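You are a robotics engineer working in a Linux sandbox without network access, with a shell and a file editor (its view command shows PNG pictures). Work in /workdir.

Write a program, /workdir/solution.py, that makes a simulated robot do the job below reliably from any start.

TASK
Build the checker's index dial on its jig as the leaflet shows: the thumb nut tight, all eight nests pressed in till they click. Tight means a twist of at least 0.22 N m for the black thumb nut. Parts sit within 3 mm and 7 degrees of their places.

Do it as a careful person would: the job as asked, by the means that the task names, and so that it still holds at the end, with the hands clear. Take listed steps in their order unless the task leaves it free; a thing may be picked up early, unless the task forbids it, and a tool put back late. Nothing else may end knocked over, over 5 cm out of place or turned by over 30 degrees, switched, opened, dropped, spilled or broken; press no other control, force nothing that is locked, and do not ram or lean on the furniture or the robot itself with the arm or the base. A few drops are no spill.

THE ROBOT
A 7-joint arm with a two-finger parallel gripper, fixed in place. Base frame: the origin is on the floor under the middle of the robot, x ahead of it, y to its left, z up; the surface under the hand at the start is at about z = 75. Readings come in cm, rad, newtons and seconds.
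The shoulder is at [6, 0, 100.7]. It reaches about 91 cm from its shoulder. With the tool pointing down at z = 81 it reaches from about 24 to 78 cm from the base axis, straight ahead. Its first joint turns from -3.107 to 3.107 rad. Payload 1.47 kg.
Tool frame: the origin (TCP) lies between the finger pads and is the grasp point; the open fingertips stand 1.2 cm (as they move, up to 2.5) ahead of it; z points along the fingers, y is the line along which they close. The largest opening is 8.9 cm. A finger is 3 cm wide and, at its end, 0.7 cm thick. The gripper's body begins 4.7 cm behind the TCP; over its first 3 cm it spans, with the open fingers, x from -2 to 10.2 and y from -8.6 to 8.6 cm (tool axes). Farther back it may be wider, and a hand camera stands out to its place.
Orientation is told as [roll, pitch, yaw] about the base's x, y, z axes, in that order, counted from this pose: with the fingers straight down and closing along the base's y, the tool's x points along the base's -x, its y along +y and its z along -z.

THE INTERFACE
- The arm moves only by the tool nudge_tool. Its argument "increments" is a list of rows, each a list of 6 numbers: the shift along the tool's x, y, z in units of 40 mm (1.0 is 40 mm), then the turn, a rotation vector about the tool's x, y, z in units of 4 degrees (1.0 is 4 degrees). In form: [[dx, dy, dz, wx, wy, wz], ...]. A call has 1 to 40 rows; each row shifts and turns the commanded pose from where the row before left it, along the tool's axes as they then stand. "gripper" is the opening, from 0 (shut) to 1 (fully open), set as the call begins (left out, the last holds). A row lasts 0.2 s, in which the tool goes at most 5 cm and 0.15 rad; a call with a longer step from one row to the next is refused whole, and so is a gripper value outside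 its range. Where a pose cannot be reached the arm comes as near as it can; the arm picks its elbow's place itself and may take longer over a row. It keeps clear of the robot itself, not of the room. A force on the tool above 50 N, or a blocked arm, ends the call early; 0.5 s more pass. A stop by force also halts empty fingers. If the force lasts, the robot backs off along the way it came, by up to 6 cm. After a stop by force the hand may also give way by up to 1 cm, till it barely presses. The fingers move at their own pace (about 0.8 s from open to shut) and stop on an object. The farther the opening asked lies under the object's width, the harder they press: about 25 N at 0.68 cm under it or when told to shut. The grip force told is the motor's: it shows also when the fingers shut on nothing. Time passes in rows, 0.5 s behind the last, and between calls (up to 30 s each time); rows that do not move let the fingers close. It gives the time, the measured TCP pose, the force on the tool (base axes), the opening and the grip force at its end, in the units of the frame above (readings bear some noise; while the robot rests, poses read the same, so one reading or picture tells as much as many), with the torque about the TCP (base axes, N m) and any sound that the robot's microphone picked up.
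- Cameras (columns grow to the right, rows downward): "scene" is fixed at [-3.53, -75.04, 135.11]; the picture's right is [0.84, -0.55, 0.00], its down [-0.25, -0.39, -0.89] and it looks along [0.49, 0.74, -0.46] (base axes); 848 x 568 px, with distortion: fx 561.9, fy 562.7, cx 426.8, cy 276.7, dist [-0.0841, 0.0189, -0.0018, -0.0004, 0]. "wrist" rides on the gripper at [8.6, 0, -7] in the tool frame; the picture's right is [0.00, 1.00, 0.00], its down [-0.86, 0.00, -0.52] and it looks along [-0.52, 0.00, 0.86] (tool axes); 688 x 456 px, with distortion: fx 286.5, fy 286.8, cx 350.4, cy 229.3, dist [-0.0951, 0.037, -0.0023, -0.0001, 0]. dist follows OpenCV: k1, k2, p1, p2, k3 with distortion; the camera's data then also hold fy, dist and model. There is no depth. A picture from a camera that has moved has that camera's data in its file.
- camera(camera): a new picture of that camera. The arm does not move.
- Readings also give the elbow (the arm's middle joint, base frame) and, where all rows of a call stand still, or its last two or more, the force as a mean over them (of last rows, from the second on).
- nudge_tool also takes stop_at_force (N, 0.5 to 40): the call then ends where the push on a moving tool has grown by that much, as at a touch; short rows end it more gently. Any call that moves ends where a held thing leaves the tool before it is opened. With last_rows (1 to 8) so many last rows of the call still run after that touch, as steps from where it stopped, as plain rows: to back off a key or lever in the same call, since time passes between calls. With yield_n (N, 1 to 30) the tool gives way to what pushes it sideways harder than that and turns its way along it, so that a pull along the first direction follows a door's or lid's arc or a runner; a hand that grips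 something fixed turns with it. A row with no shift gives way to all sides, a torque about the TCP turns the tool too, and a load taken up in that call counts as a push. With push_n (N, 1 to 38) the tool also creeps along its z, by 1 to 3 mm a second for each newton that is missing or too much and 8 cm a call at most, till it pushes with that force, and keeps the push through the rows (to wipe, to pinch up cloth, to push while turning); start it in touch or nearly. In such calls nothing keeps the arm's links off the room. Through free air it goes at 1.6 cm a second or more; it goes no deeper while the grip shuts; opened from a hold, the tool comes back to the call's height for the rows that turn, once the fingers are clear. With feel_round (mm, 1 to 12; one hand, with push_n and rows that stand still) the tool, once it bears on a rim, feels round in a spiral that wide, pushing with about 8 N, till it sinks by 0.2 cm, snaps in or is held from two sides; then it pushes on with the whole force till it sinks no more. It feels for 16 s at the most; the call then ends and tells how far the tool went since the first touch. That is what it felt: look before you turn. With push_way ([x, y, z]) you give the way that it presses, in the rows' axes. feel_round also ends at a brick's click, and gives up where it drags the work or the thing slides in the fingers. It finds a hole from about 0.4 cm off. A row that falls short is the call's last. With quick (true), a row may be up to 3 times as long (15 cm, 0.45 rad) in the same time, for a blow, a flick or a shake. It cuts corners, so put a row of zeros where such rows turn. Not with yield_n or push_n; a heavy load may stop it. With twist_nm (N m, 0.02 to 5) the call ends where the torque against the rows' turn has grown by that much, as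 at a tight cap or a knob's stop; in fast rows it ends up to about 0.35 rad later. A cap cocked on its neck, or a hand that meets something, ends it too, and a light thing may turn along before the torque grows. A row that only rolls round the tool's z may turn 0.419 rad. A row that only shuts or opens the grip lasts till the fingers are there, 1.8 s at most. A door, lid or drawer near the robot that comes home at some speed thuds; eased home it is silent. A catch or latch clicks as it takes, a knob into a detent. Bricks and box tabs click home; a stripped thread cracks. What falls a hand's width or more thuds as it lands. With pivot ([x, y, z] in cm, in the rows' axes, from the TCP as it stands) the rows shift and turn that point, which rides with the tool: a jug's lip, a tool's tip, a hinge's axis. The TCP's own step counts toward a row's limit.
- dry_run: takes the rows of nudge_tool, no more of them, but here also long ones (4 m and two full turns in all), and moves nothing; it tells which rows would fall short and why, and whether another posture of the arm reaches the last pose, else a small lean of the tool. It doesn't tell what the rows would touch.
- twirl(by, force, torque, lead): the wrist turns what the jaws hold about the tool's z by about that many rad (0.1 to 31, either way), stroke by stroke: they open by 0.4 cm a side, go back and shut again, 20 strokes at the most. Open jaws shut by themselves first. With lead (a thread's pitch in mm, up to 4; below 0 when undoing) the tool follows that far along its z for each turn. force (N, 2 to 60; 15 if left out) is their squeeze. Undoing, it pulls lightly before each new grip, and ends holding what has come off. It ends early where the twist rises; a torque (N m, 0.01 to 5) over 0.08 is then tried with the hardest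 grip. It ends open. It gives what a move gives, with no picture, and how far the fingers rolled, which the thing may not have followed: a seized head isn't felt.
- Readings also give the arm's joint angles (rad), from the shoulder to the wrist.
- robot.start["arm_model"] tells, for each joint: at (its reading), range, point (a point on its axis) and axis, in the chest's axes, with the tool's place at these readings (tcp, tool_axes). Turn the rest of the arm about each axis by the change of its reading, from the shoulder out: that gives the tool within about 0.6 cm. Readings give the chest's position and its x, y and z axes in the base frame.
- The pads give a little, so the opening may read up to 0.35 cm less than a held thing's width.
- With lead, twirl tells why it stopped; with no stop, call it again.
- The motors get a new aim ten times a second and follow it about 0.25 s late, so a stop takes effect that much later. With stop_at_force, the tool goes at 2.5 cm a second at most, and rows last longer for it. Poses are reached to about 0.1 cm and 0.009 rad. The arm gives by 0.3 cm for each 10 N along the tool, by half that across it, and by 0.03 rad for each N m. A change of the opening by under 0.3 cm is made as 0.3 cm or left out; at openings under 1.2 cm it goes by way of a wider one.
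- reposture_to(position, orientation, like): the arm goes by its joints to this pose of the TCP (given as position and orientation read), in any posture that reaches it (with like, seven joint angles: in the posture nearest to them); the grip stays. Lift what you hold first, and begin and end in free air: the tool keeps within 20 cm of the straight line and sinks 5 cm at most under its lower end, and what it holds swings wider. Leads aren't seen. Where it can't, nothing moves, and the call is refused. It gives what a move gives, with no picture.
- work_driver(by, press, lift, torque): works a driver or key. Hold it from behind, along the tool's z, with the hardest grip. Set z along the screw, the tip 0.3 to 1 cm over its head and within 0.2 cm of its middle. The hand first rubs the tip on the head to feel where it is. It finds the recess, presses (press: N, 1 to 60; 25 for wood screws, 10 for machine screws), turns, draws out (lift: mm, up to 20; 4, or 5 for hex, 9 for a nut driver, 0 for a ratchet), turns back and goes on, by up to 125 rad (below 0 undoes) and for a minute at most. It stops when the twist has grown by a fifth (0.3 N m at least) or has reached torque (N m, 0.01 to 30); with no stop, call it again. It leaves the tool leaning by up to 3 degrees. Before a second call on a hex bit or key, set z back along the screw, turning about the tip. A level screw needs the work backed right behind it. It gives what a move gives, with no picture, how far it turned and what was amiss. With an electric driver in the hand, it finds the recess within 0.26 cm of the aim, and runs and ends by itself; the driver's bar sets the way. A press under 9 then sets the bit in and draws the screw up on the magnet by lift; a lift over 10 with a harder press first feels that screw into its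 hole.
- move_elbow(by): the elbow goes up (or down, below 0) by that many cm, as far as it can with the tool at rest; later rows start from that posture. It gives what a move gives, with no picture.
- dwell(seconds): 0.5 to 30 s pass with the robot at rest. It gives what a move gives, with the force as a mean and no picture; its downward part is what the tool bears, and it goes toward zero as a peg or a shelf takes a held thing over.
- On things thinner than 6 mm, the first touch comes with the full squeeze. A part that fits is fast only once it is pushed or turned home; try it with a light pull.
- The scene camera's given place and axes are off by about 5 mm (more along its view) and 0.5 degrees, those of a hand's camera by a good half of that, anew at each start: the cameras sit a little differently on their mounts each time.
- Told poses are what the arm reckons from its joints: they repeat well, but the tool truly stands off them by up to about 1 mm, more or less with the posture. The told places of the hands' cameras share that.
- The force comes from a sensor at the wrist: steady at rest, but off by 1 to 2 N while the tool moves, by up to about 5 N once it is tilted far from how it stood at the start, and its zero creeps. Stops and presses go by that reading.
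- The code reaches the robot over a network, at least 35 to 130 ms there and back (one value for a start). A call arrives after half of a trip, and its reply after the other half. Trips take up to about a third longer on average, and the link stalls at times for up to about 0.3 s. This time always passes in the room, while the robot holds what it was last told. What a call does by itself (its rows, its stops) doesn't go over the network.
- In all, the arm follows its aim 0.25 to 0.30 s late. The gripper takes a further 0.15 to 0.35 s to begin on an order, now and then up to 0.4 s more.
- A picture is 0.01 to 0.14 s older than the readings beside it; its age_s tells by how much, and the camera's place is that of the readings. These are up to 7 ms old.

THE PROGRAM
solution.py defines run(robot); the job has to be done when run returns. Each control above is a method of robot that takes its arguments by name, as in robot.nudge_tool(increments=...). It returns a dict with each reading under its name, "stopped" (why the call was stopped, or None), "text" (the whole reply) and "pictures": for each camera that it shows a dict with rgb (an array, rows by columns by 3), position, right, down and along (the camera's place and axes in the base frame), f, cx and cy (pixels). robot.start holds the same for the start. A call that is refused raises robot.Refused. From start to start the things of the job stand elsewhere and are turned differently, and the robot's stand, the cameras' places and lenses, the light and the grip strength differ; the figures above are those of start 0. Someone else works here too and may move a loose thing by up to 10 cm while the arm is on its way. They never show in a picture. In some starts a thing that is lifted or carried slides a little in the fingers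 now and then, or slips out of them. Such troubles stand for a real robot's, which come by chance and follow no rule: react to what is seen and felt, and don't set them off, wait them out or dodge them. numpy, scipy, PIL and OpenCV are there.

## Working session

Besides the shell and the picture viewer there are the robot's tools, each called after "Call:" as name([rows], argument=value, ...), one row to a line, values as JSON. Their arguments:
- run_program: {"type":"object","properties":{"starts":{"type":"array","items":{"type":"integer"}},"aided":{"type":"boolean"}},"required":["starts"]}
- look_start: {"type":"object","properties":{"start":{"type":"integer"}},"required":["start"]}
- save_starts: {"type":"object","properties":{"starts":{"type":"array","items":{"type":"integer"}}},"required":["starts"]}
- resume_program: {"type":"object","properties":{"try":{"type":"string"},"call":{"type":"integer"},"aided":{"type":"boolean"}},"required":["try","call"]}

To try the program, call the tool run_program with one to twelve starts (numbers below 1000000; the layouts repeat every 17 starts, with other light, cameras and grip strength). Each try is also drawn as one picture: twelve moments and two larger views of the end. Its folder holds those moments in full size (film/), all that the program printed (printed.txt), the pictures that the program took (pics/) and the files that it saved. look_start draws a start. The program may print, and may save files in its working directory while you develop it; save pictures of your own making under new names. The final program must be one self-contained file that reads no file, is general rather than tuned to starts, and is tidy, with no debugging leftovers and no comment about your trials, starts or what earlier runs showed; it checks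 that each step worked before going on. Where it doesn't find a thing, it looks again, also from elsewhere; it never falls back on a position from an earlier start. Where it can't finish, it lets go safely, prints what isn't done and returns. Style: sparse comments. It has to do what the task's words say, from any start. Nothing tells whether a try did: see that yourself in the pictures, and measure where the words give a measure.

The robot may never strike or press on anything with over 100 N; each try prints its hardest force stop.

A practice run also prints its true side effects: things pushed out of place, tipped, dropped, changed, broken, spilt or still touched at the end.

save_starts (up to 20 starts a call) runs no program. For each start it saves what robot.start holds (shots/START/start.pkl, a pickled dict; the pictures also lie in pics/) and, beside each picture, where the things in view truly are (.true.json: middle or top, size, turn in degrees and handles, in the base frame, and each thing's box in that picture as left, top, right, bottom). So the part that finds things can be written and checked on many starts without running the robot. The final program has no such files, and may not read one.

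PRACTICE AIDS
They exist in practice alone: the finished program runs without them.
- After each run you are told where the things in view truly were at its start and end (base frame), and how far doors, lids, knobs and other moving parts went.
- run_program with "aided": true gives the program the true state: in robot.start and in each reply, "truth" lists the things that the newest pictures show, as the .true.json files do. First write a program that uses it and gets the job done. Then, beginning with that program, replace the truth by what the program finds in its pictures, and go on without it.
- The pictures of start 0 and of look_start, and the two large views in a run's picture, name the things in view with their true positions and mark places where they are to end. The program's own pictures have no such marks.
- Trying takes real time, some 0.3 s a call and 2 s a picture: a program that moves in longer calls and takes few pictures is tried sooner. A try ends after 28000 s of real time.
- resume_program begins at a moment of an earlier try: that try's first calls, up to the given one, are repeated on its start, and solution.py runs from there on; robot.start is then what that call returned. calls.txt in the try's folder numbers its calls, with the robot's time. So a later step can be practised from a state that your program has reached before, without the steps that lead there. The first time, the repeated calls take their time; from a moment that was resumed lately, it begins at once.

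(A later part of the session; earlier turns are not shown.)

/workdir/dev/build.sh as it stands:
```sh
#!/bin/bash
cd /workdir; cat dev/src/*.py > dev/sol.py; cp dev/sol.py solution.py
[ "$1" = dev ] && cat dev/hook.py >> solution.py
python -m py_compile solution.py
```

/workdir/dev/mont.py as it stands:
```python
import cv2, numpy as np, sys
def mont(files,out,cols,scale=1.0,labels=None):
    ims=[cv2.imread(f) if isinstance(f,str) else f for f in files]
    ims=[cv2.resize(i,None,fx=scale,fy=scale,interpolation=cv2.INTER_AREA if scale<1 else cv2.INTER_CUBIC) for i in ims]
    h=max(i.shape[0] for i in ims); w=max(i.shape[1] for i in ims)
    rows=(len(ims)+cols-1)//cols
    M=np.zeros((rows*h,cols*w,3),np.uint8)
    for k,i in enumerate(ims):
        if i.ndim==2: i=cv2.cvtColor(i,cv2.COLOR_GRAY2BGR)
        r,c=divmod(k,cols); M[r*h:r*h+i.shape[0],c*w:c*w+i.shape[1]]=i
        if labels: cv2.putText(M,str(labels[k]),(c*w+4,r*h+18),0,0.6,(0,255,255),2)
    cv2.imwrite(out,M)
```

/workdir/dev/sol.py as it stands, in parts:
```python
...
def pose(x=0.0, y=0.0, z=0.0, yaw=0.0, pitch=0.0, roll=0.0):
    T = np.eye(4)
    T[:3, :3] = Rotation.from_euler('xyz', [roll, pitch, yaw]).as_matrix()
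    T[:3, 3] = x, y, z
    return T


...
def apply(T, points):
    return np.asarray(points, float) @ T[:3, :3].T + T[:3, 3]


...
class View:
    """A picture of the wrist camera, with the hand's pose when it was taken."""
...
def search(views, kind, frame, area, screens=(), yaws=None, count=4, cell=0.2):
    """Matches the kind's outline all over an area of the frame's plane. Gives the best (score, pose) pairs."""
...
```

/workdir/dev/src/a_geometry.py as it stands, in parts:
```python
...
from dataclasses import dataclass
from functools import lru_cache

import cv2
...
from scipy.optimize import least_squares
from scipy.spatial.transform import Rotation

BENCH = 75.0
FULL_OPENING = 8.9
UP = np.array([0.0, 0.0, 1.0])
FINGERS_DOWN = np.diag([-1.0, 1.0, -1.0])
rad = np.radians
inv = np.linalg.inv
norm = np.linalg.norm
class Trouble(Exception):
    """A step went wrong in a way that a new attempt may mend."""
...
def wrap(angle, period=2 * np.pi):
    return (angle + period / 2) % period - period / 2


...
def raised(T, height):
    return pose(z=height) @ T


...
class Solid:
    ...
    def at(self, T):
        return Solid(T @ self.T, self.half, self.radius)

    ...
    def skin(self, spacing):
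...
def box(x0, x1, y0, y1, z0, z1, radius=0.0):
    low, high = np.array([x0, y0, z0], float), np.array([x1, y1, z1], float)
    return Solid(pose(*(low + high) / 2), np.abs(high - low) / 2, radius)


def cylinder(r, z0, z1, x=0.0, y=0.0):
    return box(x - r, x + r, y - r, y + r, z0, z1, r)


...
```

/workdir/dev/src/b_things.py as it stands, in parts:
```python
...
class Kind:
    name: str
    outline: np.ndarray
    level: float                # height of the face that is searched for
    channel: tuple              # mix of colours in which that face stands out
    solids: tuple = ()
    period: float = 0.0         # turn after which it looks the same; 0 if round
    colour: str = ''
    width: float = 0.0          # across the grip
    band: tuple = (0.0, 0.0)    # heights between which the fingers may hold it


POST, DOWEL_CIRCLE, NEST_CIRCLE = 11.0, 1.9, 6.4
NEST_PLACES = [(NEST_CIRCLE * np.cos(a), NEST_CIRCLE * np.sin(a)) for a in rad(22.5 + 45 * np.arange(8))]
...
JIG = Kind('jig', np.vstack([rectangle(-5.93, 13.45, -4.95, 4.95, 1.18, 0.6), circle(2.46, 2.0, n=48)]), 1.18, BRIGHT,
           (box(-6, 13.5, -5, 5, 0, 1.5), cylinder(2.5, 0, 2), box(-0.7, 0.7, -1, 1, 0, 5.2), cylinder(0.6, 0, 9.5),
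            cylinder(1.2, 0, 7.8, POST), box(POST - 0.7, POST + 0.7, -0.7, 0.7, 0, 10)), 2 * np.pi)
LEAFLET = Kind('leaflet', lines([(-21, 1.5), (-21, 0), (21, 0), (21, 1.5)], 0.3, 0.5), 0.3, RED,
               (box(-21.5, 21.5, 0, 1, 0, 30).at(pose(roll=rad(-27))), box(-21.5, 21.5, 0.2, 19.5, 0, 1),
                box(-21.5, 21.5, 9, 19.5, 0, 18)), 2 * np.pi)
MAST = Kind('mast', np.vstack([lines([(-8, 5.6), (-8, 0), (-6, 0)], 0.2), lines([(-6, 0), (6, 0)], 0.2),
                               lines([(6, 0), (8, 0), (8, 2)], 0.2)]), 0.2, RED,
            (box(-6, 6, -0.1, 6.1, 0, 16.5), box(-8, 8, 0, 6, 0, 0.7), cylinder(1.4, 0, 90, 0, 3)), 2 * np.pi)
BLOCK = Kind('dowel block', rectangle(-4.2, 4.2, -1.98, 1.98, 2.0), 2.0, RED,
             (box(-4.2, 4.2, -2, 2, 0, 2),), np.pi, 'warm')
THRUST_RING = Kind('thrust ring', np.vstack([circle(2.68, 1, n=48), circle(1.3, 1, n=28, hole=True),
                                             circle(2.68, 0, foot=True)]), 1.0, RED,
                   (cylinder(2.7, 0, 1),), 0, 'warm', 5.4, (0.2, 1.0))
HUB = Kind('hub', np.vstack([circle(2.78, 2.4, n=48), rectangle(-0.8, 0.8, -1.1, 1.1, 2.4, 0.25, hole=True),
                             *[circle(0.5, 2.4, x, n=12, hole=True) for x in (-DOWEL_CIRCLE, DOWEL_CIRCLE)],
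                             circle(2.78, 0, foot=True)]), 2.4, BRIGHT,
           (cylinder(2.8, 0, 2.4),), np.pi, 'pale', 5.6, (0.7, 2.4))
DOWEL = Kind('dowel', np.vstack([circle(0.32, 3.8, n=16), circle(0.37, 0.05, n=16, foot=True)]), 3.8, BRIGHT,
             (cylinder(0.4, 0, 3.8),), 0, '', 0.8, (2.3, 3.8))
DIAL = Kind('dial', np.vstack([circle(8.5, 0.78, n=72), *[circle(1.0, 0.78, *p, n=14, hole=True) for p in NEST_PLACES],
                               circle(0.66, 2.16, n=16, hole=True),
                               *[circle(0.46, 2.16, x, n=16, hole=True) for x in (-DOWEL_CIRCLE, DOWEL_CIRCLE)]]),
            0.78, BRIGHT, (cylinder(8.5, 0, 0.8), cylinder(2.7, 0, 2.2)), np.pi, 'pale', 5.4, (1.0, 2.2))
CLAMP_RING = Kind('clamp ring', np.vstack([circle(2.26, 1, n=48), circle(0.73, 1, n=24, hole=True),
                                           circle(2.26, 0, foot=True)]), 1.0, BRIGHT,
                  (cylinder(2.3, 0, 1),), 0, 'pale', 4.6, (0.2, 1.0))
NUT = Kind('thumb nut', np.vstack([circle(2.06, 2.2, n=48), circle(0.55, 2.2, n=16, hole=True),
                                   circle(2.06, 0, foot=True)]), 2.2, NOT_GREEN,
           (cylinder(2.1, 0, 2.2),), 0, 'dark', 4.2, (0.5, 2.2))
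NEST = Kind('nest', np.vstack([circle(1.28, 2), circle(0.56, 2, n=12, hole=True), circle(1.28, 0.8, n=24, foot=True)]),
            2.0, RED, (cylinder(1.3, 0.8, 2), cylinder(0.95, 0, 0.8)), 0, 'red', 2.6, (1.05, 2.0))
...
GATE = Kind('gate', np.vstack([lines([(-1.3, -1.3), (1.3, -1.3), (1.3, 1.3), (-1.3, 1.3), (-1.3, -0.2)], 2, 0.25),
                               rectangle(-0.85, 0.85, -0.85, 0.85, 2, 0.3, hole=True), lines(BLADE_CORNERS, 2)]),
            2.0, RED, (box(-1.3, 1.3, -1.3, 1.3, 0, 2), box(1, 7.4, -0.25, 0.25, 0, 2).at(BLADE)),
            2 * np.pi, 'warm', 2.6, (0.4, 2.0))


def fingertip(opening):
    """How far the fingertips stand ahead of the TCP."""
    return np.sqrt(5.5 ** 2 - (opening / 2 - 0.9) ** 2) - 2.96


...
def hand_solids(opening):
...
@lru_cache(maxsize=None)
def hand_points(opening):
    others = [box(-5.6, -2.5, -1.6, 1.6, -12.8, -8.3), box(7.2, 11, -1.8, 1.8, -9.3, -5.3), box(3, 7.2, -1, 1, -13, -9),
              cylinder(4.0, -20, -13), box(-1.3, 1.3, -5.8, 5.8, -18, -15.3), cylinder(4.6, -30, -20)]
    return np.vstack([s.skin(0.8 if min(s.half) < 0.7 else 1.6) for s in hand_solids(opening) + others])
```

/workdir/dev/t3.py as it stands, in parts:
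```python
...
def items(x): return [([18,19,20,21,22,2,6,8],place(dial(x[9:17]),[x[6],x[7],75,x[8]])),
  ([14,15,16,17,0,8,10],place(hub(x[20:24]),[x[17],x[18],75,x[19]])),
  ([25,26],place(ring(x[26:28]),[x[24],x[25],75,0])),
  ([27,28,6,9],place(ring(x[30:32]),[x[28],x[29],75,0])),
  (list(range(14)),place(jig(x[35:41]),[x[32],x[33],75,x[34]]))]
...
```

```bash
cd /workdir && cat > dev/src/d_arm.py <<'E'
# ---------------------------------------------------------------- the arm

# A state of the hand is [x, y, z, yaw, lean, roll], with the yaw unwrapped as the wrist joint allows.

def tool_pose(states):
    states = np.asarray(states, float)
    T = np.zeros(states.shape[:-1] + (4, 4))
    T[..., :3, :3] = Rotation.from_euler('ZYX', states[..., 3:]).as_matrix() @ FINGERS_DOWN
    T[..., :3, 3], T[..., 3, 3] = states[..., :3], 1
    return T


def azimuth(points):
    return np.arctan2(points[..., 1] - SHOULDER[1], points[..., 0] - SHOULDER[0])


def state_of(T):
    yaw, lean, roll = Rotation.from_matrix(T[:3, :3] @ FINGERS_DOWN).as_euler('ZYX')
    side = azimuth(T[:3, 3])
    return np.r_[T[:3, 3], side + (yaw - side) % (2 * np.pi), lean, roll]


def above(state, height):
    return state + [0, 0, height, 0, 0, 0]


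class Arm:
    def __init__(self, robot):
        self.robot = robot
        self.note(robot.start)
        self.aim = self.state.copy()
        self.opening = FULL_OPENING

    def note(self, reply):
        position, (roll, lean, yaw) = np.array(reply['position']), reply['orientation']
        wrist = azimuth(position) + np.pi - reply['joint angles'][6]
        self.state = np.r_[position, wrist + wrap(yaw - wrist), lean, roll]
        self.gap = reply['finger_gap']
        self.reply = reply

    def move(self, goal, step=4.5, **options):
        """Goes straight to the goal. False if it was stopped or fell short."""
        way = goal - self.aim
        count = int(max(norm(way[:3]) / step, norm(way[3:]) / 0.14)) + 1
        states = np.linspace(self.aim, goal, count + 1)
        for first in range(0, count, 40):
            leg = states[first:first + 41]
            T = tool_pose(leg)
            steps = inv(T[:-1]) @ T[1:]
            rows = np.c_[steps[:, :3, 3] / 4, Rotation.from_matrix(steps[:, :3, :3]).as_rotvec() / rad(4)]
            self.note(self.robot.nudge_tool(increments=rows.tolist(), **options))
            self.aim = leg[-1]
            if self.reply['stopped']:
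                self.aim = self.state.copy()
                return False
        return True
E
sed -i 's/^FULL_OPENING = 8.9/SHOULDER = np.array([6.0, 0.0, 100.7])\nFULL_OPENING = 8.9/' dev/src/a_geometry.py
dev/build.sh; cat >> solution.py <<'E'

def run(robot):
    np.set_printoptions(precision=3,suppress=True,linewidth=170)
    a=Arm(robot)
    def show(tag): print(tag,'err',a.state-a.aim,'elbow',a.reply['elbow'],'q7',a.reply['joint angles'][6],'t',a.reply['t'])
    for x,y,yaw in ((36,-1,1.5),(38,5,4.5),(36,-5,3.0),(40,0,0.5)):
        a.move(np.r_[a.aim[:2],108,a.aim[3:]]); a.move(np.r_[34,0,108,a.aim[3:]]); a.move(np.r_[34,0,108,yaw,0,0]); show('turned')
        a.note(robot.move_elbow(by=30)); show('elbow'); print(a.reply['text'][:200].split('\n')[0])
        g=np.r_[x,y,92,yaw,0,0]
        a.move(above(g,5)); show('hover'); a.move(above(g,1)); a.move(g,step=.2); show('down')
        c=np.zeros(6)
        for i in range(3):
            c-=a.state-g; c[3:]=0
            a.move(above(g+c,1.5)); a.move(g+c,step=.2); print('   corrected',a.state-g)
        for i in range(3):
            a.move(a.aim+[0,0,-.5,0,0,0],step=.1); print('   on down',a.state-a.aim)
        for d in (.03,.03,.03,.03,.03,-.03,-.03,-.03,-.03,-.03):
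            p=a.state.copy(); a.move(a.aim+[d,0,0,0,0,0]); print('   step',d,(a.state-p)[:3])
E
```

```text
(no output)
```

Call:
run_program(starts=[9], aided=true)

```text
start 9: the program ran to its end; ended at 130 s after 104 calls; force stops 0; side effects: none; picture: runs/008_start9/film.png
truly, at the start (base frame, cm): bronze thrust ring middle [52.9, -3.5, 75.5], turned -93.0 degrees; dial hub middle [29.3, 34.9, 76.2], turned -23.0 degrees; index dial middle [37.8, 17.0, 76.1], turned -79.0 degrees; steel clamp ring middle [45.2, 33.5, 75.5], turned 3.0 degrees; steel dowel middle [52.4, -21.0, 77.4], turned -85.0 degrees; steel dowel middle [52.7, -25.4, 77.4], turned -85.0 degrees; yellow reject gate middle [51.7, -40.3, 76.0], turned 29.0 degrees; red nest middle [33.4, -24.8, 76.3], turned -86.0 degrees; red nest middle [33.8, -30.0, 76.3], turned -86.0 degrees; red nest middle [34.2, -35.2, 76.3], turned -86.0 degrees; red nest middle [34.6, -40.4, 76.3], turned -86.0 degrees; red nest middle [38.8, -24.4, 76.3], turned -86.0 degrees; red nest middle [39.2, -29.6, 76.3], turned -86.0 degrees; red nest middle [39.6, -34.8, 76.3], turned -86.0 degrees; red nest middle [40.0, -40.0, 76.3], turned -86.0 degrees; black thumb nut middle [52.8, 15.0, 76.1], turned 75.0 degrees
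truly, at the end (base frame, cm): bronze thrust ring middle [52.9, -3.5, 75.5], turned -93.0 degrees; dial hub middle [29.3, 34.9, 76.2], turned -23.0 degrees; index dial middle [37.8, 17.0, 76.1], turned -79.0 degrees; steel clamp ring middle [45.2, 33.5, 75.5], turned 3.0 degrees; steel dowel middle [52.4, -21.0, 77.4], turned -85.0 degrees; steel dowel middle [52.7, -25.4, 77.4], turned -85.0 degrees; yellow reject gate middle [51.7, -40.3, 76.0], turned 29.0 degrees; red nest middle [33.4, -24.8, 76.3], turned -86.0 degrees; red nest middle [33.8, -30.0, 76.3], turned -86.0 degrees; red nest middle [34.2, -35.2, 76.3], turned -86.0 degrees; red nest middle [34.6, -40.4, 76.3], turned -86.0 degrees; red nest middle [38.8, -24.4, 76.3], turned -86.0 degrees; red nest middle [39.2, -29.6, 76.3], turned -86.0 degrees; red nest middle [39.6, -34.8, 76.3], turned -86.0 degrees; red nest middle [40.0, -40.0, 76.3], turned -86.0 degrees; black thumb nut middle [52.8, 15.0, 76.1], turned 75.0 degrees
2]
   on down [-0.07  -0.04  -0.06  -0.001  0.     0.002]
   on down [-0.03  -0.02  -0.02  -0.001  0.     0.002]
   step 0.03 [0.   0.   0.02]
   step 0.03 [0.01 0.   0.  ]
   step 0.03 [ 0.11 -0.06  0.01]
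   step 0.03 [0.   0.01 0.  ]
   step 0.03 [0.03 0.11 0.  ]
   step -0.03 [ 0.   -0.01  0.  ]
   step -0.03 [-0.03 -0.1  -0.01]
   step -0.03 [ 0.    0.01 -0.01]
   step -0.03 [-0.11  0.06  0.  ]
   step -0.03 [ 0.   -0.01 -0.01]
turned err [-0.01  -0.05  -0.01  -0.004  0.     0.002] elbow [-8.22, -0.3, 126.81] q7 0.152 t 70.7
elbow err [-0.01  -0.05  -0.02   0.    -0.002  0.002] elbow [-8.18, -0.29, 126.91] q7 0.15 t 71.6
t: 71.6
hover err [-0.03  -0.09  -0.03  -0.002 -0.004  0.   ] elbow [-5.79, -0.19, 128.0] q7 0.04 t 72.8
down err [-0.04  -0.04  -0.07   0.    -0.002  0.002] elbow [-4.3, -0.3, 128.59] q7 0.04 t 75.3
   corrected [ 0.03   0.02  -0.02   0.    -0.002  0.002]
   corrected [ 0.01   0.01   0.     0.    -0.002  0.002]
   corrected [-0.01  -0.05  -0.04   0.    -0.002  0.002]
   on down [-0.02  -0.05  -0.08   0.    -0.002  0.002]
   on down [-0.03  -0.07  -0.07   0.    -0.002  0.002]
   on down [-0.06  -0.05  -0.06   0.    -0.002  0.002]
   step 0.03 [0.01 0.   0.02]
   step 0.03 [ 0.08 -0.04  0.01]
   step 0.03 [0.01 0.   0.01]
   step 0.03 [0.05 0.07 0.  ]
   step 0.03 [ 0.   -0.01  0.  ]
   step -0.03 [0. 0. 0.]
   step -0.03 [0. 0. 0.]
   step -0.03 [0. 0. 0.]
   step -0.03 [-0.07 -0.07  0.  ]
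   step -0.03 [-0.07  0.06  0.01]
turned err [ 0.04  -0.    -0.07  -0.004 -0.002 -0.002] elbow [-6.01, 12.52, 124.9] q7 2.288 t 103.6
elbow err [ 0.01  -0.08  -0.05  -0.001  0.     0.   ] elbow [-7.91, 5.1, 126.51] q7 2.498 t 104.8
t: 104.8
hover err [ 0.01  -0.03  -0.09  -0.001  0.001  0.002] elbow [-1.62, 3.89, 129.19] q7 2.524 t 106.0
down err [-0.01  -0.06  -0.16   0.001 -0.002 -0.002] elbow [0.01, 3.52, 129.62] q7 2.525 t 108.5
   corrected [-0.01   0.03  -0.01   0.001 -0.002 -0.002]
   corrected [ 0.02   0.02   0.05   0.001 -0.002 -0.002]
   corrected [-0.02  -0.04  -0.06   0.001 -0.002 -0.002]
   on down [ 0.    -0.04  -0.15   0.001 -0.002 -0.002]
   on down [ 0.01  -0.05  -0.1    0.001 -0.002 -0.002]
   on down [-0.04  -0.03  -0.1    0.001 -0.002 -0.002]
   step 0.03 [ 0.02 -0.01  0.02]
   step 0.03 [0.   0.   0.01]
   step 0.03 [ 0.17  0.05 -0.01]
   step 0.03 [-0.01  0.   -0.01]
   step 0.03 [0. 0. 0.]
   step -0.03 [0. 0. 0.]
   step -0.03 [0. 0. 0.]
   step -0.03 [0. 0. 0.]
   step -0.03 [-0.2  -0.04 -0.02]
   step -0.03 [0.02 0.   0.  ]
```

```bash
cd /workdir && head -45 runs/008_start9/printed.txt
```

```text
turned err [-0.04   0.02   0.06   0.001  0.002  0.   ] elbow [-8.2, 1.5, 126.81] q7 1.6 t 5.5
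elbow err [-0.04   0.02   0.07  -0.003  0.002  0.   ] elbow [-8.2, 1.5, 126.81] q7 1.602 t 6.3
t: 6.3
hover err [-0.03  -0.06   0.03  -0.002  0.     0.004] elbow [-6.0, 1.58, 127.9] q7 1.576 t 7.5
down err [ 0.01   0.    -0.06  -0.002  0.002  0.   ] elbow [-4.58, 1.5, 128.5] q7 1.576 t 10.1
   corrected [-0.02  -0.02   0.03  -0.002  0.002  0.   ]
   corrected [ 0.03  -0.02   0.02  -0.002  0.002  0.   ]
   corrected [-0.06  -0.02  -0.07  -0.002  0.002  0.   ]
   on down [-0.06  -0.05  -0.04  -0.002  0.002  0.   ]
   on down [-0.03  -0.05   0.02  -0.002  0.002  0.   ]
   on down [-0.    -0.05   0.02  -0.002  0.002  0.   ]
   step 0.03 [0. 0. 0.]
   step 0.03 [0.   0.   0.01]
   step 0.03 [0. 0. 0.]
   step 0.03 [0.14 0.04 0.01]
   step 0.03 [-0.01 -0.01  0.  ]
   step -0.03 [0. 0. 0.]
   step -0.03 [0. 0. 0.]
   step -0.03 [-0.13 -0.05 -0.01]
   step -0.03 [0. 0. 0.]
   step -0.03 [0. 0. 0.]
turned err [-0.01   0.02   0.01  -0.003  0.     0.002] elbow [-5.59, -13.5, 124.6] q7 -0.967 t 38.9
elbow err [-0.01  -0.01   0.01  -0.003  0.     0.002] elbow [-7.39, -7.49, 126.19] q7 -1.143 t 40.0
t: 40.0
hover err [ 0.02  -0.02  -0.01  -0.002 -0.002 -0.002] elbow [-2.51, -5.8, 128.6] q7 -1.068 t 41.1
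down err [-0.07  -0.03  -0.04  -0.001  0.     0.002] elbow [-1.21, -5.22, 129.09] q7 -1.072 t 43.7
   corrected [ 0.07  -0.03  -0.02  -0.001  0.     0.002]
   corrected [-0.01   0.02  -0.01  -0.001  0.     0.002]
   corrected [-0.03  -0.01  -0.07  -0.003  0.     0.002]
   on down [-0.04  -0.01  -0.09  -0.001  0.     0.002]
   on down [-0.07  -0.04  -0.06  -0.001  0.     0.002]
   on down [-0.03  -0.02  -0.02  -0.001  0.     0.002]
   step 0.03 [0.   0.   0.02]
   step 0.03 [0.01 0.   0.  ]
   step 0.03 [ 0.11 -0.06  0.01]
   step 0.03 [0.   0.01 0.  ]
   step 0.03 [0.03 0.11 0.  ]
   step -0.03 [ 0.   -0.01  0.  ]
   step -0.03 [-0.03 -0.1  -0.01]
   step -0.03 [ 0.    0.01 -0.01]
   step -0.03 [-0.11  0.06  0.  ]
   step -0.03 [ 0.   -0.01 -0.01]
turned err [-0.01  -0.05  -0.01  -0.004  0.     0.002] elbow [-8.22, -0.3, 126.81] q7 0.152 t 70.7
elbow err [-0.01  -0.05  -0.02   0.    -0.002  0.002] elbow [-8.18, -0.29, 126.91] q7 0.15 t 71.6
t: 71.6
```

```bash
cd /workdir && python - <<'E'
import sys,pickle; sys.path.insert(0,'dev')
from sol import *
np.set_printoptions(precision=1,suppress=True)
J=pickle.load(open('dev/J.pkl','rb'))
p=pickle.load(open('shots/0/start.pkl','rb'))['pictures']['scene']
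K=np.array([[p['f'],0,p['cx']],[0,p['fy'],p['cy']],[0,0,1]]); R=np.array([p['right'],p['down'],p['along']]).T
ij=inv(pose(J[0][0],J[0][1],75,J[0][2]))
for n,px in dict(mach1=(512,283),mach2=(612,250),brush=(610,295),brush2=(712,302),pen=(645,362),pen2=(725,380),marker=(725,348),tray=(655,250)).items():
    d=R@np.r_[cv2.undistortPoints(np.array([[px]],float),K,np.array(p['dist']))[0,0],1]; o=np.array(p['position']); print(n,apply(ij,o+d*(75-o[2])/d[2]))
from mont import mont
mont([f'shots/{s}/pics/000_scene.png' for s in (3,8,11,12,15,16)],'dev/m1.png',3,0.62,[3,8,11,12,15,16])
E
```

```text
mach1 [ 0.8 34.8  0. ]
mach2 [ 1.4 68.4  0. ]
brush [17.  49.2  0. ]
brush2 [31.8 65.5  0. ]
pen [37.4 34.9  0. ]
pen2 [49.  42.2  0. ]
marker [43.4 51.4  0. ]
tray [ 7.6 77.9  0. ]
```

View /workdir/dev/m1.png

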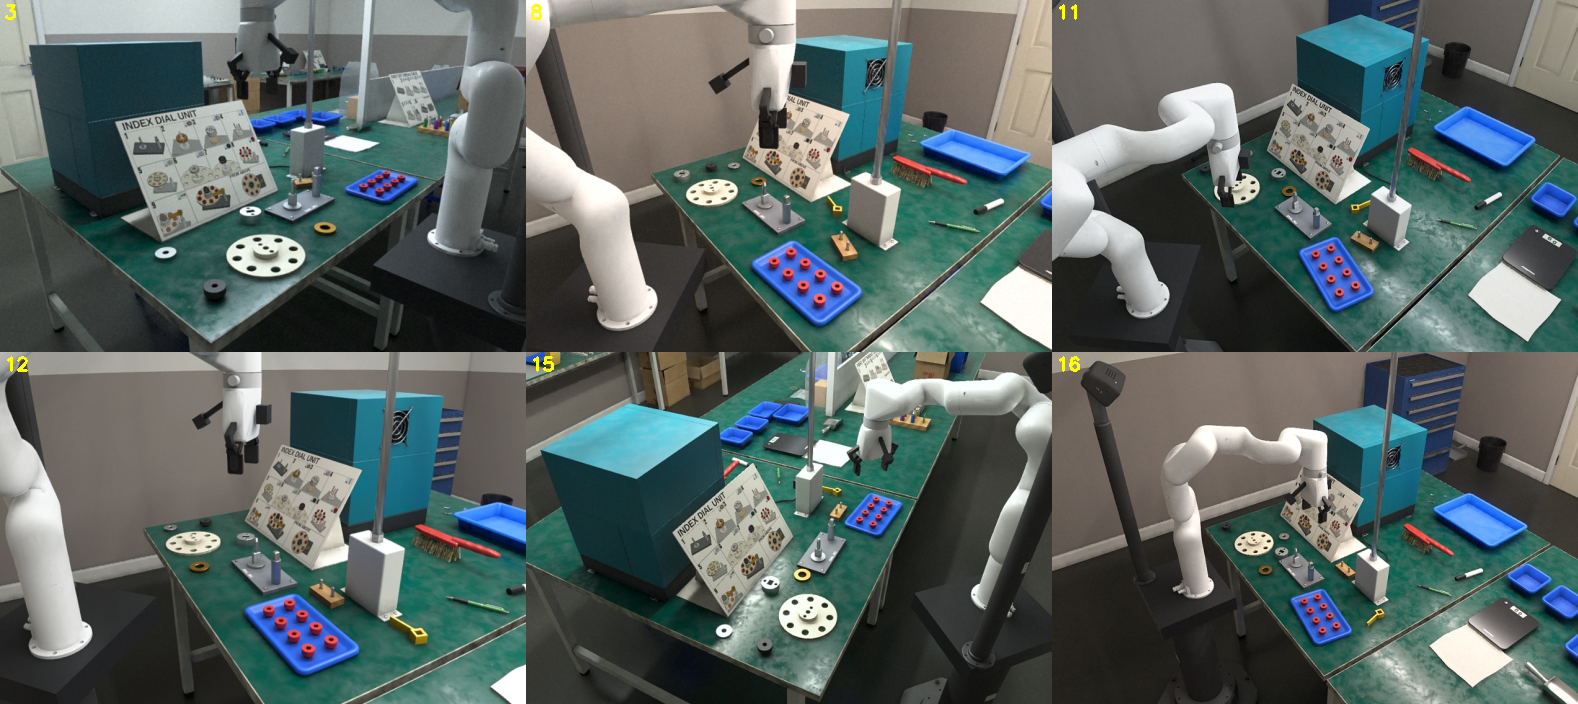

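```bash
cd /workdir
python - <<'E'
import re
p='dev/src/b_things.py'; s=open(p).read()
s=s.replace('''def hand_points(opening):
    others''','''def hand_points(opening, spacing):
    others''').replace("return np.vstack([s.skin(0.8 if min(s.half) < 0.7 else 1.6) for s in hand_solids(opening) + others])",
"return np.vstack([s.skin(spacing if min(s.half) < 0.7 else 2 * spacing) for s in hand_solids(opening) + others])")
s=s.replace('''def fingertip(opening):''','''CHECKER = box(-42, 3, 31, 70, 0, 46)
COLUMN = cylinder(7.5, 60, 112, *SHOULDER[:2])


@dataclass(eq=False)
class Thing:
    kind: Kind
    T: np.ndarray

    def solids(self):
        return [solid.at(self.T) for solid in self.kind.solids]


def fingertip(opening):''')
open(p,'w').write(s)
p='dev/src/a_geometry.py'; s=open(p).read()
s=s.replace("from scipy.spatial.transform","from scipy.sparse.csgraph import dijkstra\nfrom scipy.spatial.transform").replace("from functools import lru_cache","from functools import lru_cache\nfrom itertools import product")
open(p,'w').write(s)
E
cat > dev/src/e_planning.py <<'E'
# ---------------------------------------------------------------- planning

FAR, MARGIN = 4.0, 1.5


def wrist_points(T):
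    along = T[..., :3, 2]
    flange = T[..., :3, 3] - 24.7 * along
    out = (flange - SHOULDER) * [1, 1, 0]
    out -= along * (out * along).sum(-1, keepdims=True)
    return flange - 7.6 * out / norm(out, axis=-1, keepdims=True)


def reachable(states):
    wrist = wrist_points(tool_pose(states))
    stretch = norm(wrist - SHOULDER, axis=-1)
    return (stretch > 12.5) & (stretch < 62.5) & (np.abs(states[..., 3] - azimuth(wrist) - np.pi) < rad(166))


def gaps(states, points, solids):
    """The gap from each solid to the forearm and to points that ride with the tool, in each state."""
    T = tool_pose(states)
    cloud = points @ T[:, :3, :3].transpose(0, 2, 1) + T[:, None, :3, 3]
    forearm = np.linspace(wrist_points(T), (wrist_points(T) + SHOULDER + 20 * UP) / 2, 5, axis=1)
    low, high = cloud.min(1), cloud.max(1)
    out = np.full((len(states), len(solids)), FAR)
    for k, solid in enumerate(solids):
        centre, extent = solid.T[:3, 3], np.abs(solid.T[:3, :3]) @ solid.half + FAR
        near = ((low < centre + extent) & (high > centre - extent)).all(1)
        if near.any():
            out[near, k] = solid.gap(cloud[near][:, (cloud[near, :, 2] < centre[2] + extent[2]).any(0)]).min(1)
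        if solid is not COLUMN and centre[2] + extent[2] > BENCH + 20:
            out[:, k] = np.minimum(out[:, k], solid.gap(forearm).min(1) - 6.5)
    return np.minimum(out, FAR)


def effort(a, b):
    return np.hypot(norm((a - b)[..., :3], axis=-1) / 20, norm((a - b)[..., 3:], axis=-1) / 0.7)


def route(start, goal, points, solids):
    """The cheapest chain of straight moves from start to goal that keeps clear of the solids."""
    def room(states):
        return gaps(states, points, solids).min(1)

    def free(i, j):
        states = np.linspace(nodes[i], nodes[j], int(14 * effort(nodes[i], nodes[j])) + 2)
        margin = min(rooms[i] - 0.2, rooms[j] - 0.2, MARGIN)
        return reachable(states[1:-1]).all() and room(states[::4]).min() > margin and room(states).min() > margin

    nodes = []
    for end, other in ((start, goal), (goal, start)):
        turns = [end[3] - azimuth(end), other[3] - azimuth(other)]
        radius = norm((end[:3] - SHOULDER)[:2])
        nodes += [above(end, lift) for lift in (5, 12)]
        for side, r, z, turn in product((azimuth(end), (azimuth(end) + azimuth(other)) / 2),
                                        (radius, (radius + 32) / 2, 32), (19, 33), turns):
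            nodes.append([SHOULDER[0] + r * np.cos(side), r * np.sin(side), BENCH + z, side + turn, 0, 0])
    nodes = np.array(nodes)
    nodes = np.vstack([start, goal, nodes[reachable(nodes) & (room(nodes) > MARGIN + 0.5)]])
    rooms = room(nodes)
    cost, known = effort(nodes[:, None], nodes[None]) + 0.6, set()
    while True:
        total, before = dijkstra(cost, indices=0, return_predecessors=True)
        if np.isinf(total[1]):
            raise Trouble('no clear way for the hand')
        chain = [1]
        while chain[0]:
            chain.insert(0, before[chain[0]])
        for i, j in zip(chain, chain[1:]):
            if (i, j) not in known and not free(i, j):
                cost[i, j] = cost[j, i] = np.inf
                break
            known.add((i, j))
        else:
            return nodes[chain[1:]]


def grasp_pose(kind, lean, offset):
    """The tool's pose on a part, with the fingertips as low as they may be, and how far they overlap it."""
    height = kind.band[0] + 1.5 * abs(np.sin(lean)) + offset * np.sin(lean)
    T = tool_pose([0, 0, height, 0, lean, 0]) @ pose(-offset, 0, -fingertip(kind.width))
    return T, kind.band[1] - height


def awkwardness(tools, opening, solids):
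    """A cost for standing at each tool pose: high near solids and the wrist's limit, endless if impossible."""
    states = np.array([state_of(T) for T in tools])
    cost, possible = np.full(len(states), np.inf), reachable(states) & reachable(above(states, HOVER))
    if possible.any():
        gap = gaps(states[possible], hand_points(opening, 0.8), solids)
        turn = np.abs(states[possible, 3] - azimuth(states[possible]) - np.pi)
        cost[possible] = np.where(gap.min(1) > 0.1, 6 * np.exp(-gap / 0.4).sum(1) + 0.3 * (turn / np.pi) ** 6, np.inf)
    return cost, states


def choose_grasp(thing, place, solids, leans):
    """The best way to take the thing and set it at the place: (cost, tool state on it, its pose at the place)."""
    kind = thing.kind
    yaws = np.arange(0, 2 * np.pi, np.pi / 2 if kind is GATE else rad(15))
    turned = np.array([pose(yaw=yaw) for yaw in yaws])
    pairs = np.abs(wrap(yaws[:, None] - yaws, kind.period or 1e-6)) < 1e-3
    best = np.inf, None, None
    for lean, offset in product(leans, kind.offsets):
        grasp, overlap = grasp_pose(kind, lean, offset)
        base = 5 * abs(lean) + abs(offset)
        if overlap < 0.35 or base > best[0]:
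            continue
        taking, from_states = awkwardness(thing.T @ turned @ grasp, kind.width + PLAY, solids + thing.solids())
        if np.isinf(taking).all():
            continue
        setting, to_states = awkwardness(raised(place, kind.drop) @ turned @ grasp, kind.width + PLAY, solids)
        cost = base + taking[:, None] + setting + 0.1 * np.abs(from_states[:, None, 3] - to_states[:, 3])
        i, j = np.unravel_index(np.argmin(np.where(pairs, cost, np.inf)), cost.shape)
        if pairs[i, j] and cost[i, j] < best[0]:
            best = cost[i, j], from_states[i], place @ pose(yaw=yaws[j] - yaws[i])
    return best


E
python - <<'E'
p='/workdir/dev/src/b_things.py'; s=open(p).read()
s=s.replace('''    band: tuple = (0.0, 0.0)    # heights between which the fingers may hold it
''','''    band: tuple = (0.0, 0.0)    # heights between which the fingers may hold it
    offsets: tuple = (0.0,)     # how far off the middle of the pads it may be held
    drop: float = 0.0           # height over its seat at which the palm bars the way
''')
s=s.replace("(cylinder(2.7, 0, 1),), 0, 'warm', 5.4, (0.2, 1.0))","(cylinder(2.7, 0, 1),), 0, 'warm', 5.4, (0.25, 1.0), drop=0.55)")
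s=s.replace("0, '', 0.8, (2.3, 3.8))","0, '', 0.8, (2.3, 3.8), (0.75, -0.75))")
s=s.replace("0, 'pale', 4.6, (0.2, 1.0))","0, 'pale', 4.6, (0.2, 1.0), (0.0, -1.0))")
s=s.replace("'warm', 2.6, (0.4, 2.0))","'warm', 2.6, (0.4, 2.0), (0.0, 1.45, -1.45))")
open(p,'w').write(s)
p='/workdir/dev/src/e_planning.py'; s=open(p).read()
s=s.replace("FAR, MARGIN = 4.0, 1.5","FAR, MARGIN, HOVER, PLAY = 4.0, 1.5, 7.0, 1.2")
open(p,'w').write(s)
E
cat > dev/t13.py <<'E'
import sys,glob,pickle,json,time; sys.path.insert(0,'dev')
from sol import *
np.set_printoptions(precision=1,suppress=True,linewidth=170)
J=pickle.load(open('dev/J.pkl','rb')); ALL=pickle.load(open('dev/ALL.pkl','rb'))
KN={'bronze':THRUST_RING,'dial hub':HUB,'index':DIAL,'steel clamp':CLAMP_RING,'black':NUT,'yellow':GATE,'steel dowel':DOWEL,'red':NEST}
def truth_thing(t):
    for n,k in KN.items():
        if t['name'].startswith(n):
            T=pose(*t['centre'][:2],t['foot_top_z'][0],rad(t['yaw']))
            return Thing(k,T@pose(2.75,1) if k is GATE else T)
def world(s):
    jig=pose(J[s][0],J[s][1],75,J[s][2])
    things=[x for x in map(truth_thing,ALL[s]) if x]
    L=pickle.load(open(glob.glob(f'runs/00[56]_start{s}/log.pkl')[0],'rb')); V=[]
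    for c in L[:4]:
        T=np.eye(4); T[:3,:3]=c['R']; T[:3,3]=c['tcp']; V.append(View(c,T,8.87))
    h=search(V,JIG,pose(z=BENCH),(10,80,-50,70),cell=.35,count=1)[0][1]
    lf=jig@inv(h)@search(V,LEAFLET,h,(-45,20,3,22),yaws=rad(np.arange(-6,6.1,1)),count=1)[0][1]
    d=[t.T[:3,3] for t in things if t.kind is DOWEL]
    return jig,things,[Thing(JIG,jig),Thing(LEAFLET,lf),Thing(MAST,jig@pose(28.1,13.4)),Thing(BLOCK,pose(*((d[0]+d[1])/2)[:2],75,np.arctan2(*(d[0]-d[1])[1::-1])))]
if __name__=='__main__':
  for s in range(17):
    jig,things,fixed=world(s)
    steps=[(THRUST_RING,0,0,2),(HUB,0,0,3),(DOWEL,1.9,0,3.4),(DOWEL,-1.9,0,3.4),(DIAL,0,0,5.4),(CLAMP_RING,0,0,7.6),(NUT,0,0,8.6)]+[(NEST,*p,5.4) for p in NEST_PLACES]+[(GATE,11,0,7.8)]
    t0=time.time(); out=[]
    for k,*p in steps:
        th=[t for t in things if t.kind is k][0]; things.remove(th)
        solids=[x for t in things+fixed for x in t.solids()]+[COLUMN,CHECKER.at(jig)]
        c,st,D=choose_grasp(th,jig@pose(*p),solids,rad([0,-8,8,-16,16,24,32]))
        out.append(f'{k.name[:4]} {c:.1f}'+(f'/{np.degrees(st[4]):.0f}' if st is not None and abs(st[4])>.01 else ''))
        fixed.append(Thing(k,jig@pose(*p)))
    print(s,', '.join(out),round(time.time()-t0))
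E
dev/build.sh; python dev/t13.py
```

```text
0 thru 3.4, hub 2.1, dowe 6.4/16, dowe 6.3/16, dial 3.5, clam 3.7, thum 2.4, nest 4.9, nest 5.9, nest 6.0, nest 5.6, nest 5.6, nest 5.6, nest 5.7, nest 6.7, gate 4.1 2
1 thru 3.4, hub 2.1, dowe 6.6/16, dowe 6.4/-16, dial 3.6, clam 3.5, thum 2.4, nest 4.9, nest 5.8, nest 5.9, nest 5.6, nest 5.6, nest 5.6, nest 5.7, nest 6.7, gate inf 2
2 thru 3.5, hub 2.2, dowe 6.5/-16, dowe 6.7/-16, dial 3.6, clam 3.5, thum 2.4, nest 4.9, nest 5.9, nest 6.0, nest 5.6, nest 5.6, nest 5.6, nest 5.7, nest 6.7, gate 3.3 2
3 thru 3.4, hub 2.2, dowe 6.5/16, dowe 6.2/-16, dial 3.7, clam 3.5, thum 2.3, nest 4.9, nest 5.9, nest 6.0, nest 5.6, nest 5.6, nest 5.6, nest 5.7, nest 6.7, gate 4.4/-8 2
4 thru 3.7, hub 2.1, dowe 6.4/16, dowe 6.2/16, dial 3.5, clam 3.5, thum 2.4, nest 4.9, nest 5.9, nest 6.0, nest 5.6, nest 5.6, nest 5.6, nest 5.7, nest 6.7, gate 3.4 2
5 thru 4.5, hub 2.2, dowe 6.4/16, dowe 6.3/-16, dial 3.7, clam 3.5, thum 2.4, nest 4.9, nest 5.9, nest 6.0, nest 5.6, nest 5.6, nest 5.6, nest 5.7, nest 6.7, gate 4.7/-8 2
6 thru 3.6, hub 2.3, dowe 6.3/16, dowe 6.2/-16, dial 3.5, clam 3.5, thum 2.4, nest 4.9, nest 5.9, nest 6.0, nest 5.6, nest 5.6, nest 5.6, nest 5.7, nest 6.7, gate 3.5 2
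7 thru 3.5, hub 2.2, dowe 6.5/16, dowe 6.3/16, dial 3.6, clam 3.5, thum 3.4/16, nest 4.9, nest 6.0, nest 6.0, nest 5.6, nest 5.6, nest 5.6, nest 5.7, nest 6.7, gate 3.3 2
8 thru 3.5, hub 2.1, dowe 6.4/16, dowe 6.2/-16, dial 3.6, clam 3.5, thum 2.4, nest 4.9, nest 5.9, nest 6.0, nest 5.6, nest 5.6, nest 5.6, nest 5.7, nest 6.7, gate 3.6 2
9 thru 4.7, hub 2.1, dowe 6.4/16, dowe 6.6/-16, dial 3.6, clam 3.5, thum 2.6, nest 4.9, nest 5.9, nest 5.9, nest 5.6, nest 5.6, nest 5.6, nest 5.7, nest 6.7, gate 4.5/-8 2
10 thru 3.6, hub 2.5, dowe 6.5/-16, dowe 6.6/-16, dial 3.7, clam 3.5, thum 2.4, nest 4.9, nest 5.9, nest 6.0, nest 5.6, nest 5.6, nest 5.6, nest 5.7, nest 6.7, gate 4.7 2
11 thru 3.5, hub 2.2, dowe 6.5/-16, dowe 6.4/-16, dial 3.7, clam 3.6/8, thum 2.4, nest 5.0, nest 5.9, nest 5.9, nest 5.6, nest 5.6, nest 5.7, nest 5.7, nest 6.7, gate 10.6/16 2
12 thru 3.4, hub 2.1, dowe 6.4/16, dowe 6.5/-16, dial 3.6, clam 3.5, thum 2.3, nest 5.0, nest 5.9, nest 5.9, nest 5.6, nest 5.6, nest 5.6, nest 5.7, nest 6.7, gate 9.4/16 2
13 thru 3.5, hub 2.1, dowe 6.4/16, dowe 6.2/16, dial 3.6, clam 3.6/8, thum 2.4, nest 4.9, nest 5.9, nest 5.9, nest 5.6, nest 5.6, nest 5.6, nest 5.7, nest 6.7, gate 3.3 2
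14 thru 3.5, hub 2.2, dowe 6.5/-16, dowe 6.5/-16, dial 3.5, clam 3.5, thum 2.4, nest 5.0, nest 5.9, nest 6.0, nest 5.6, nest 5.6, nest 5.6, nest 5.7, nest 6.7, gate 3.8 2
15 thru 3.7, hub 2.3, dowe 6.3/16, dowe 6.2/16, dial 3.6, clam inf, thum 2.8/8, nest 4.9, nest 5.9, nest 6.0, nest 5.6, nest 5.6, nest 5.6, nest 5.7, nest 6.7, gate 3.9/8 2
16 thru 3.4, hub 2.4, dowe 6.4/16, dowe 6.3/-16, dial 3.6, clam 3.5, thum 2.4, nest 5.0, nest 5.9, nest 6.0, nest 5.6, nest 5.6, nest 5.6, nest 5.7, nest 6.7, gate 4.4/8 2
```

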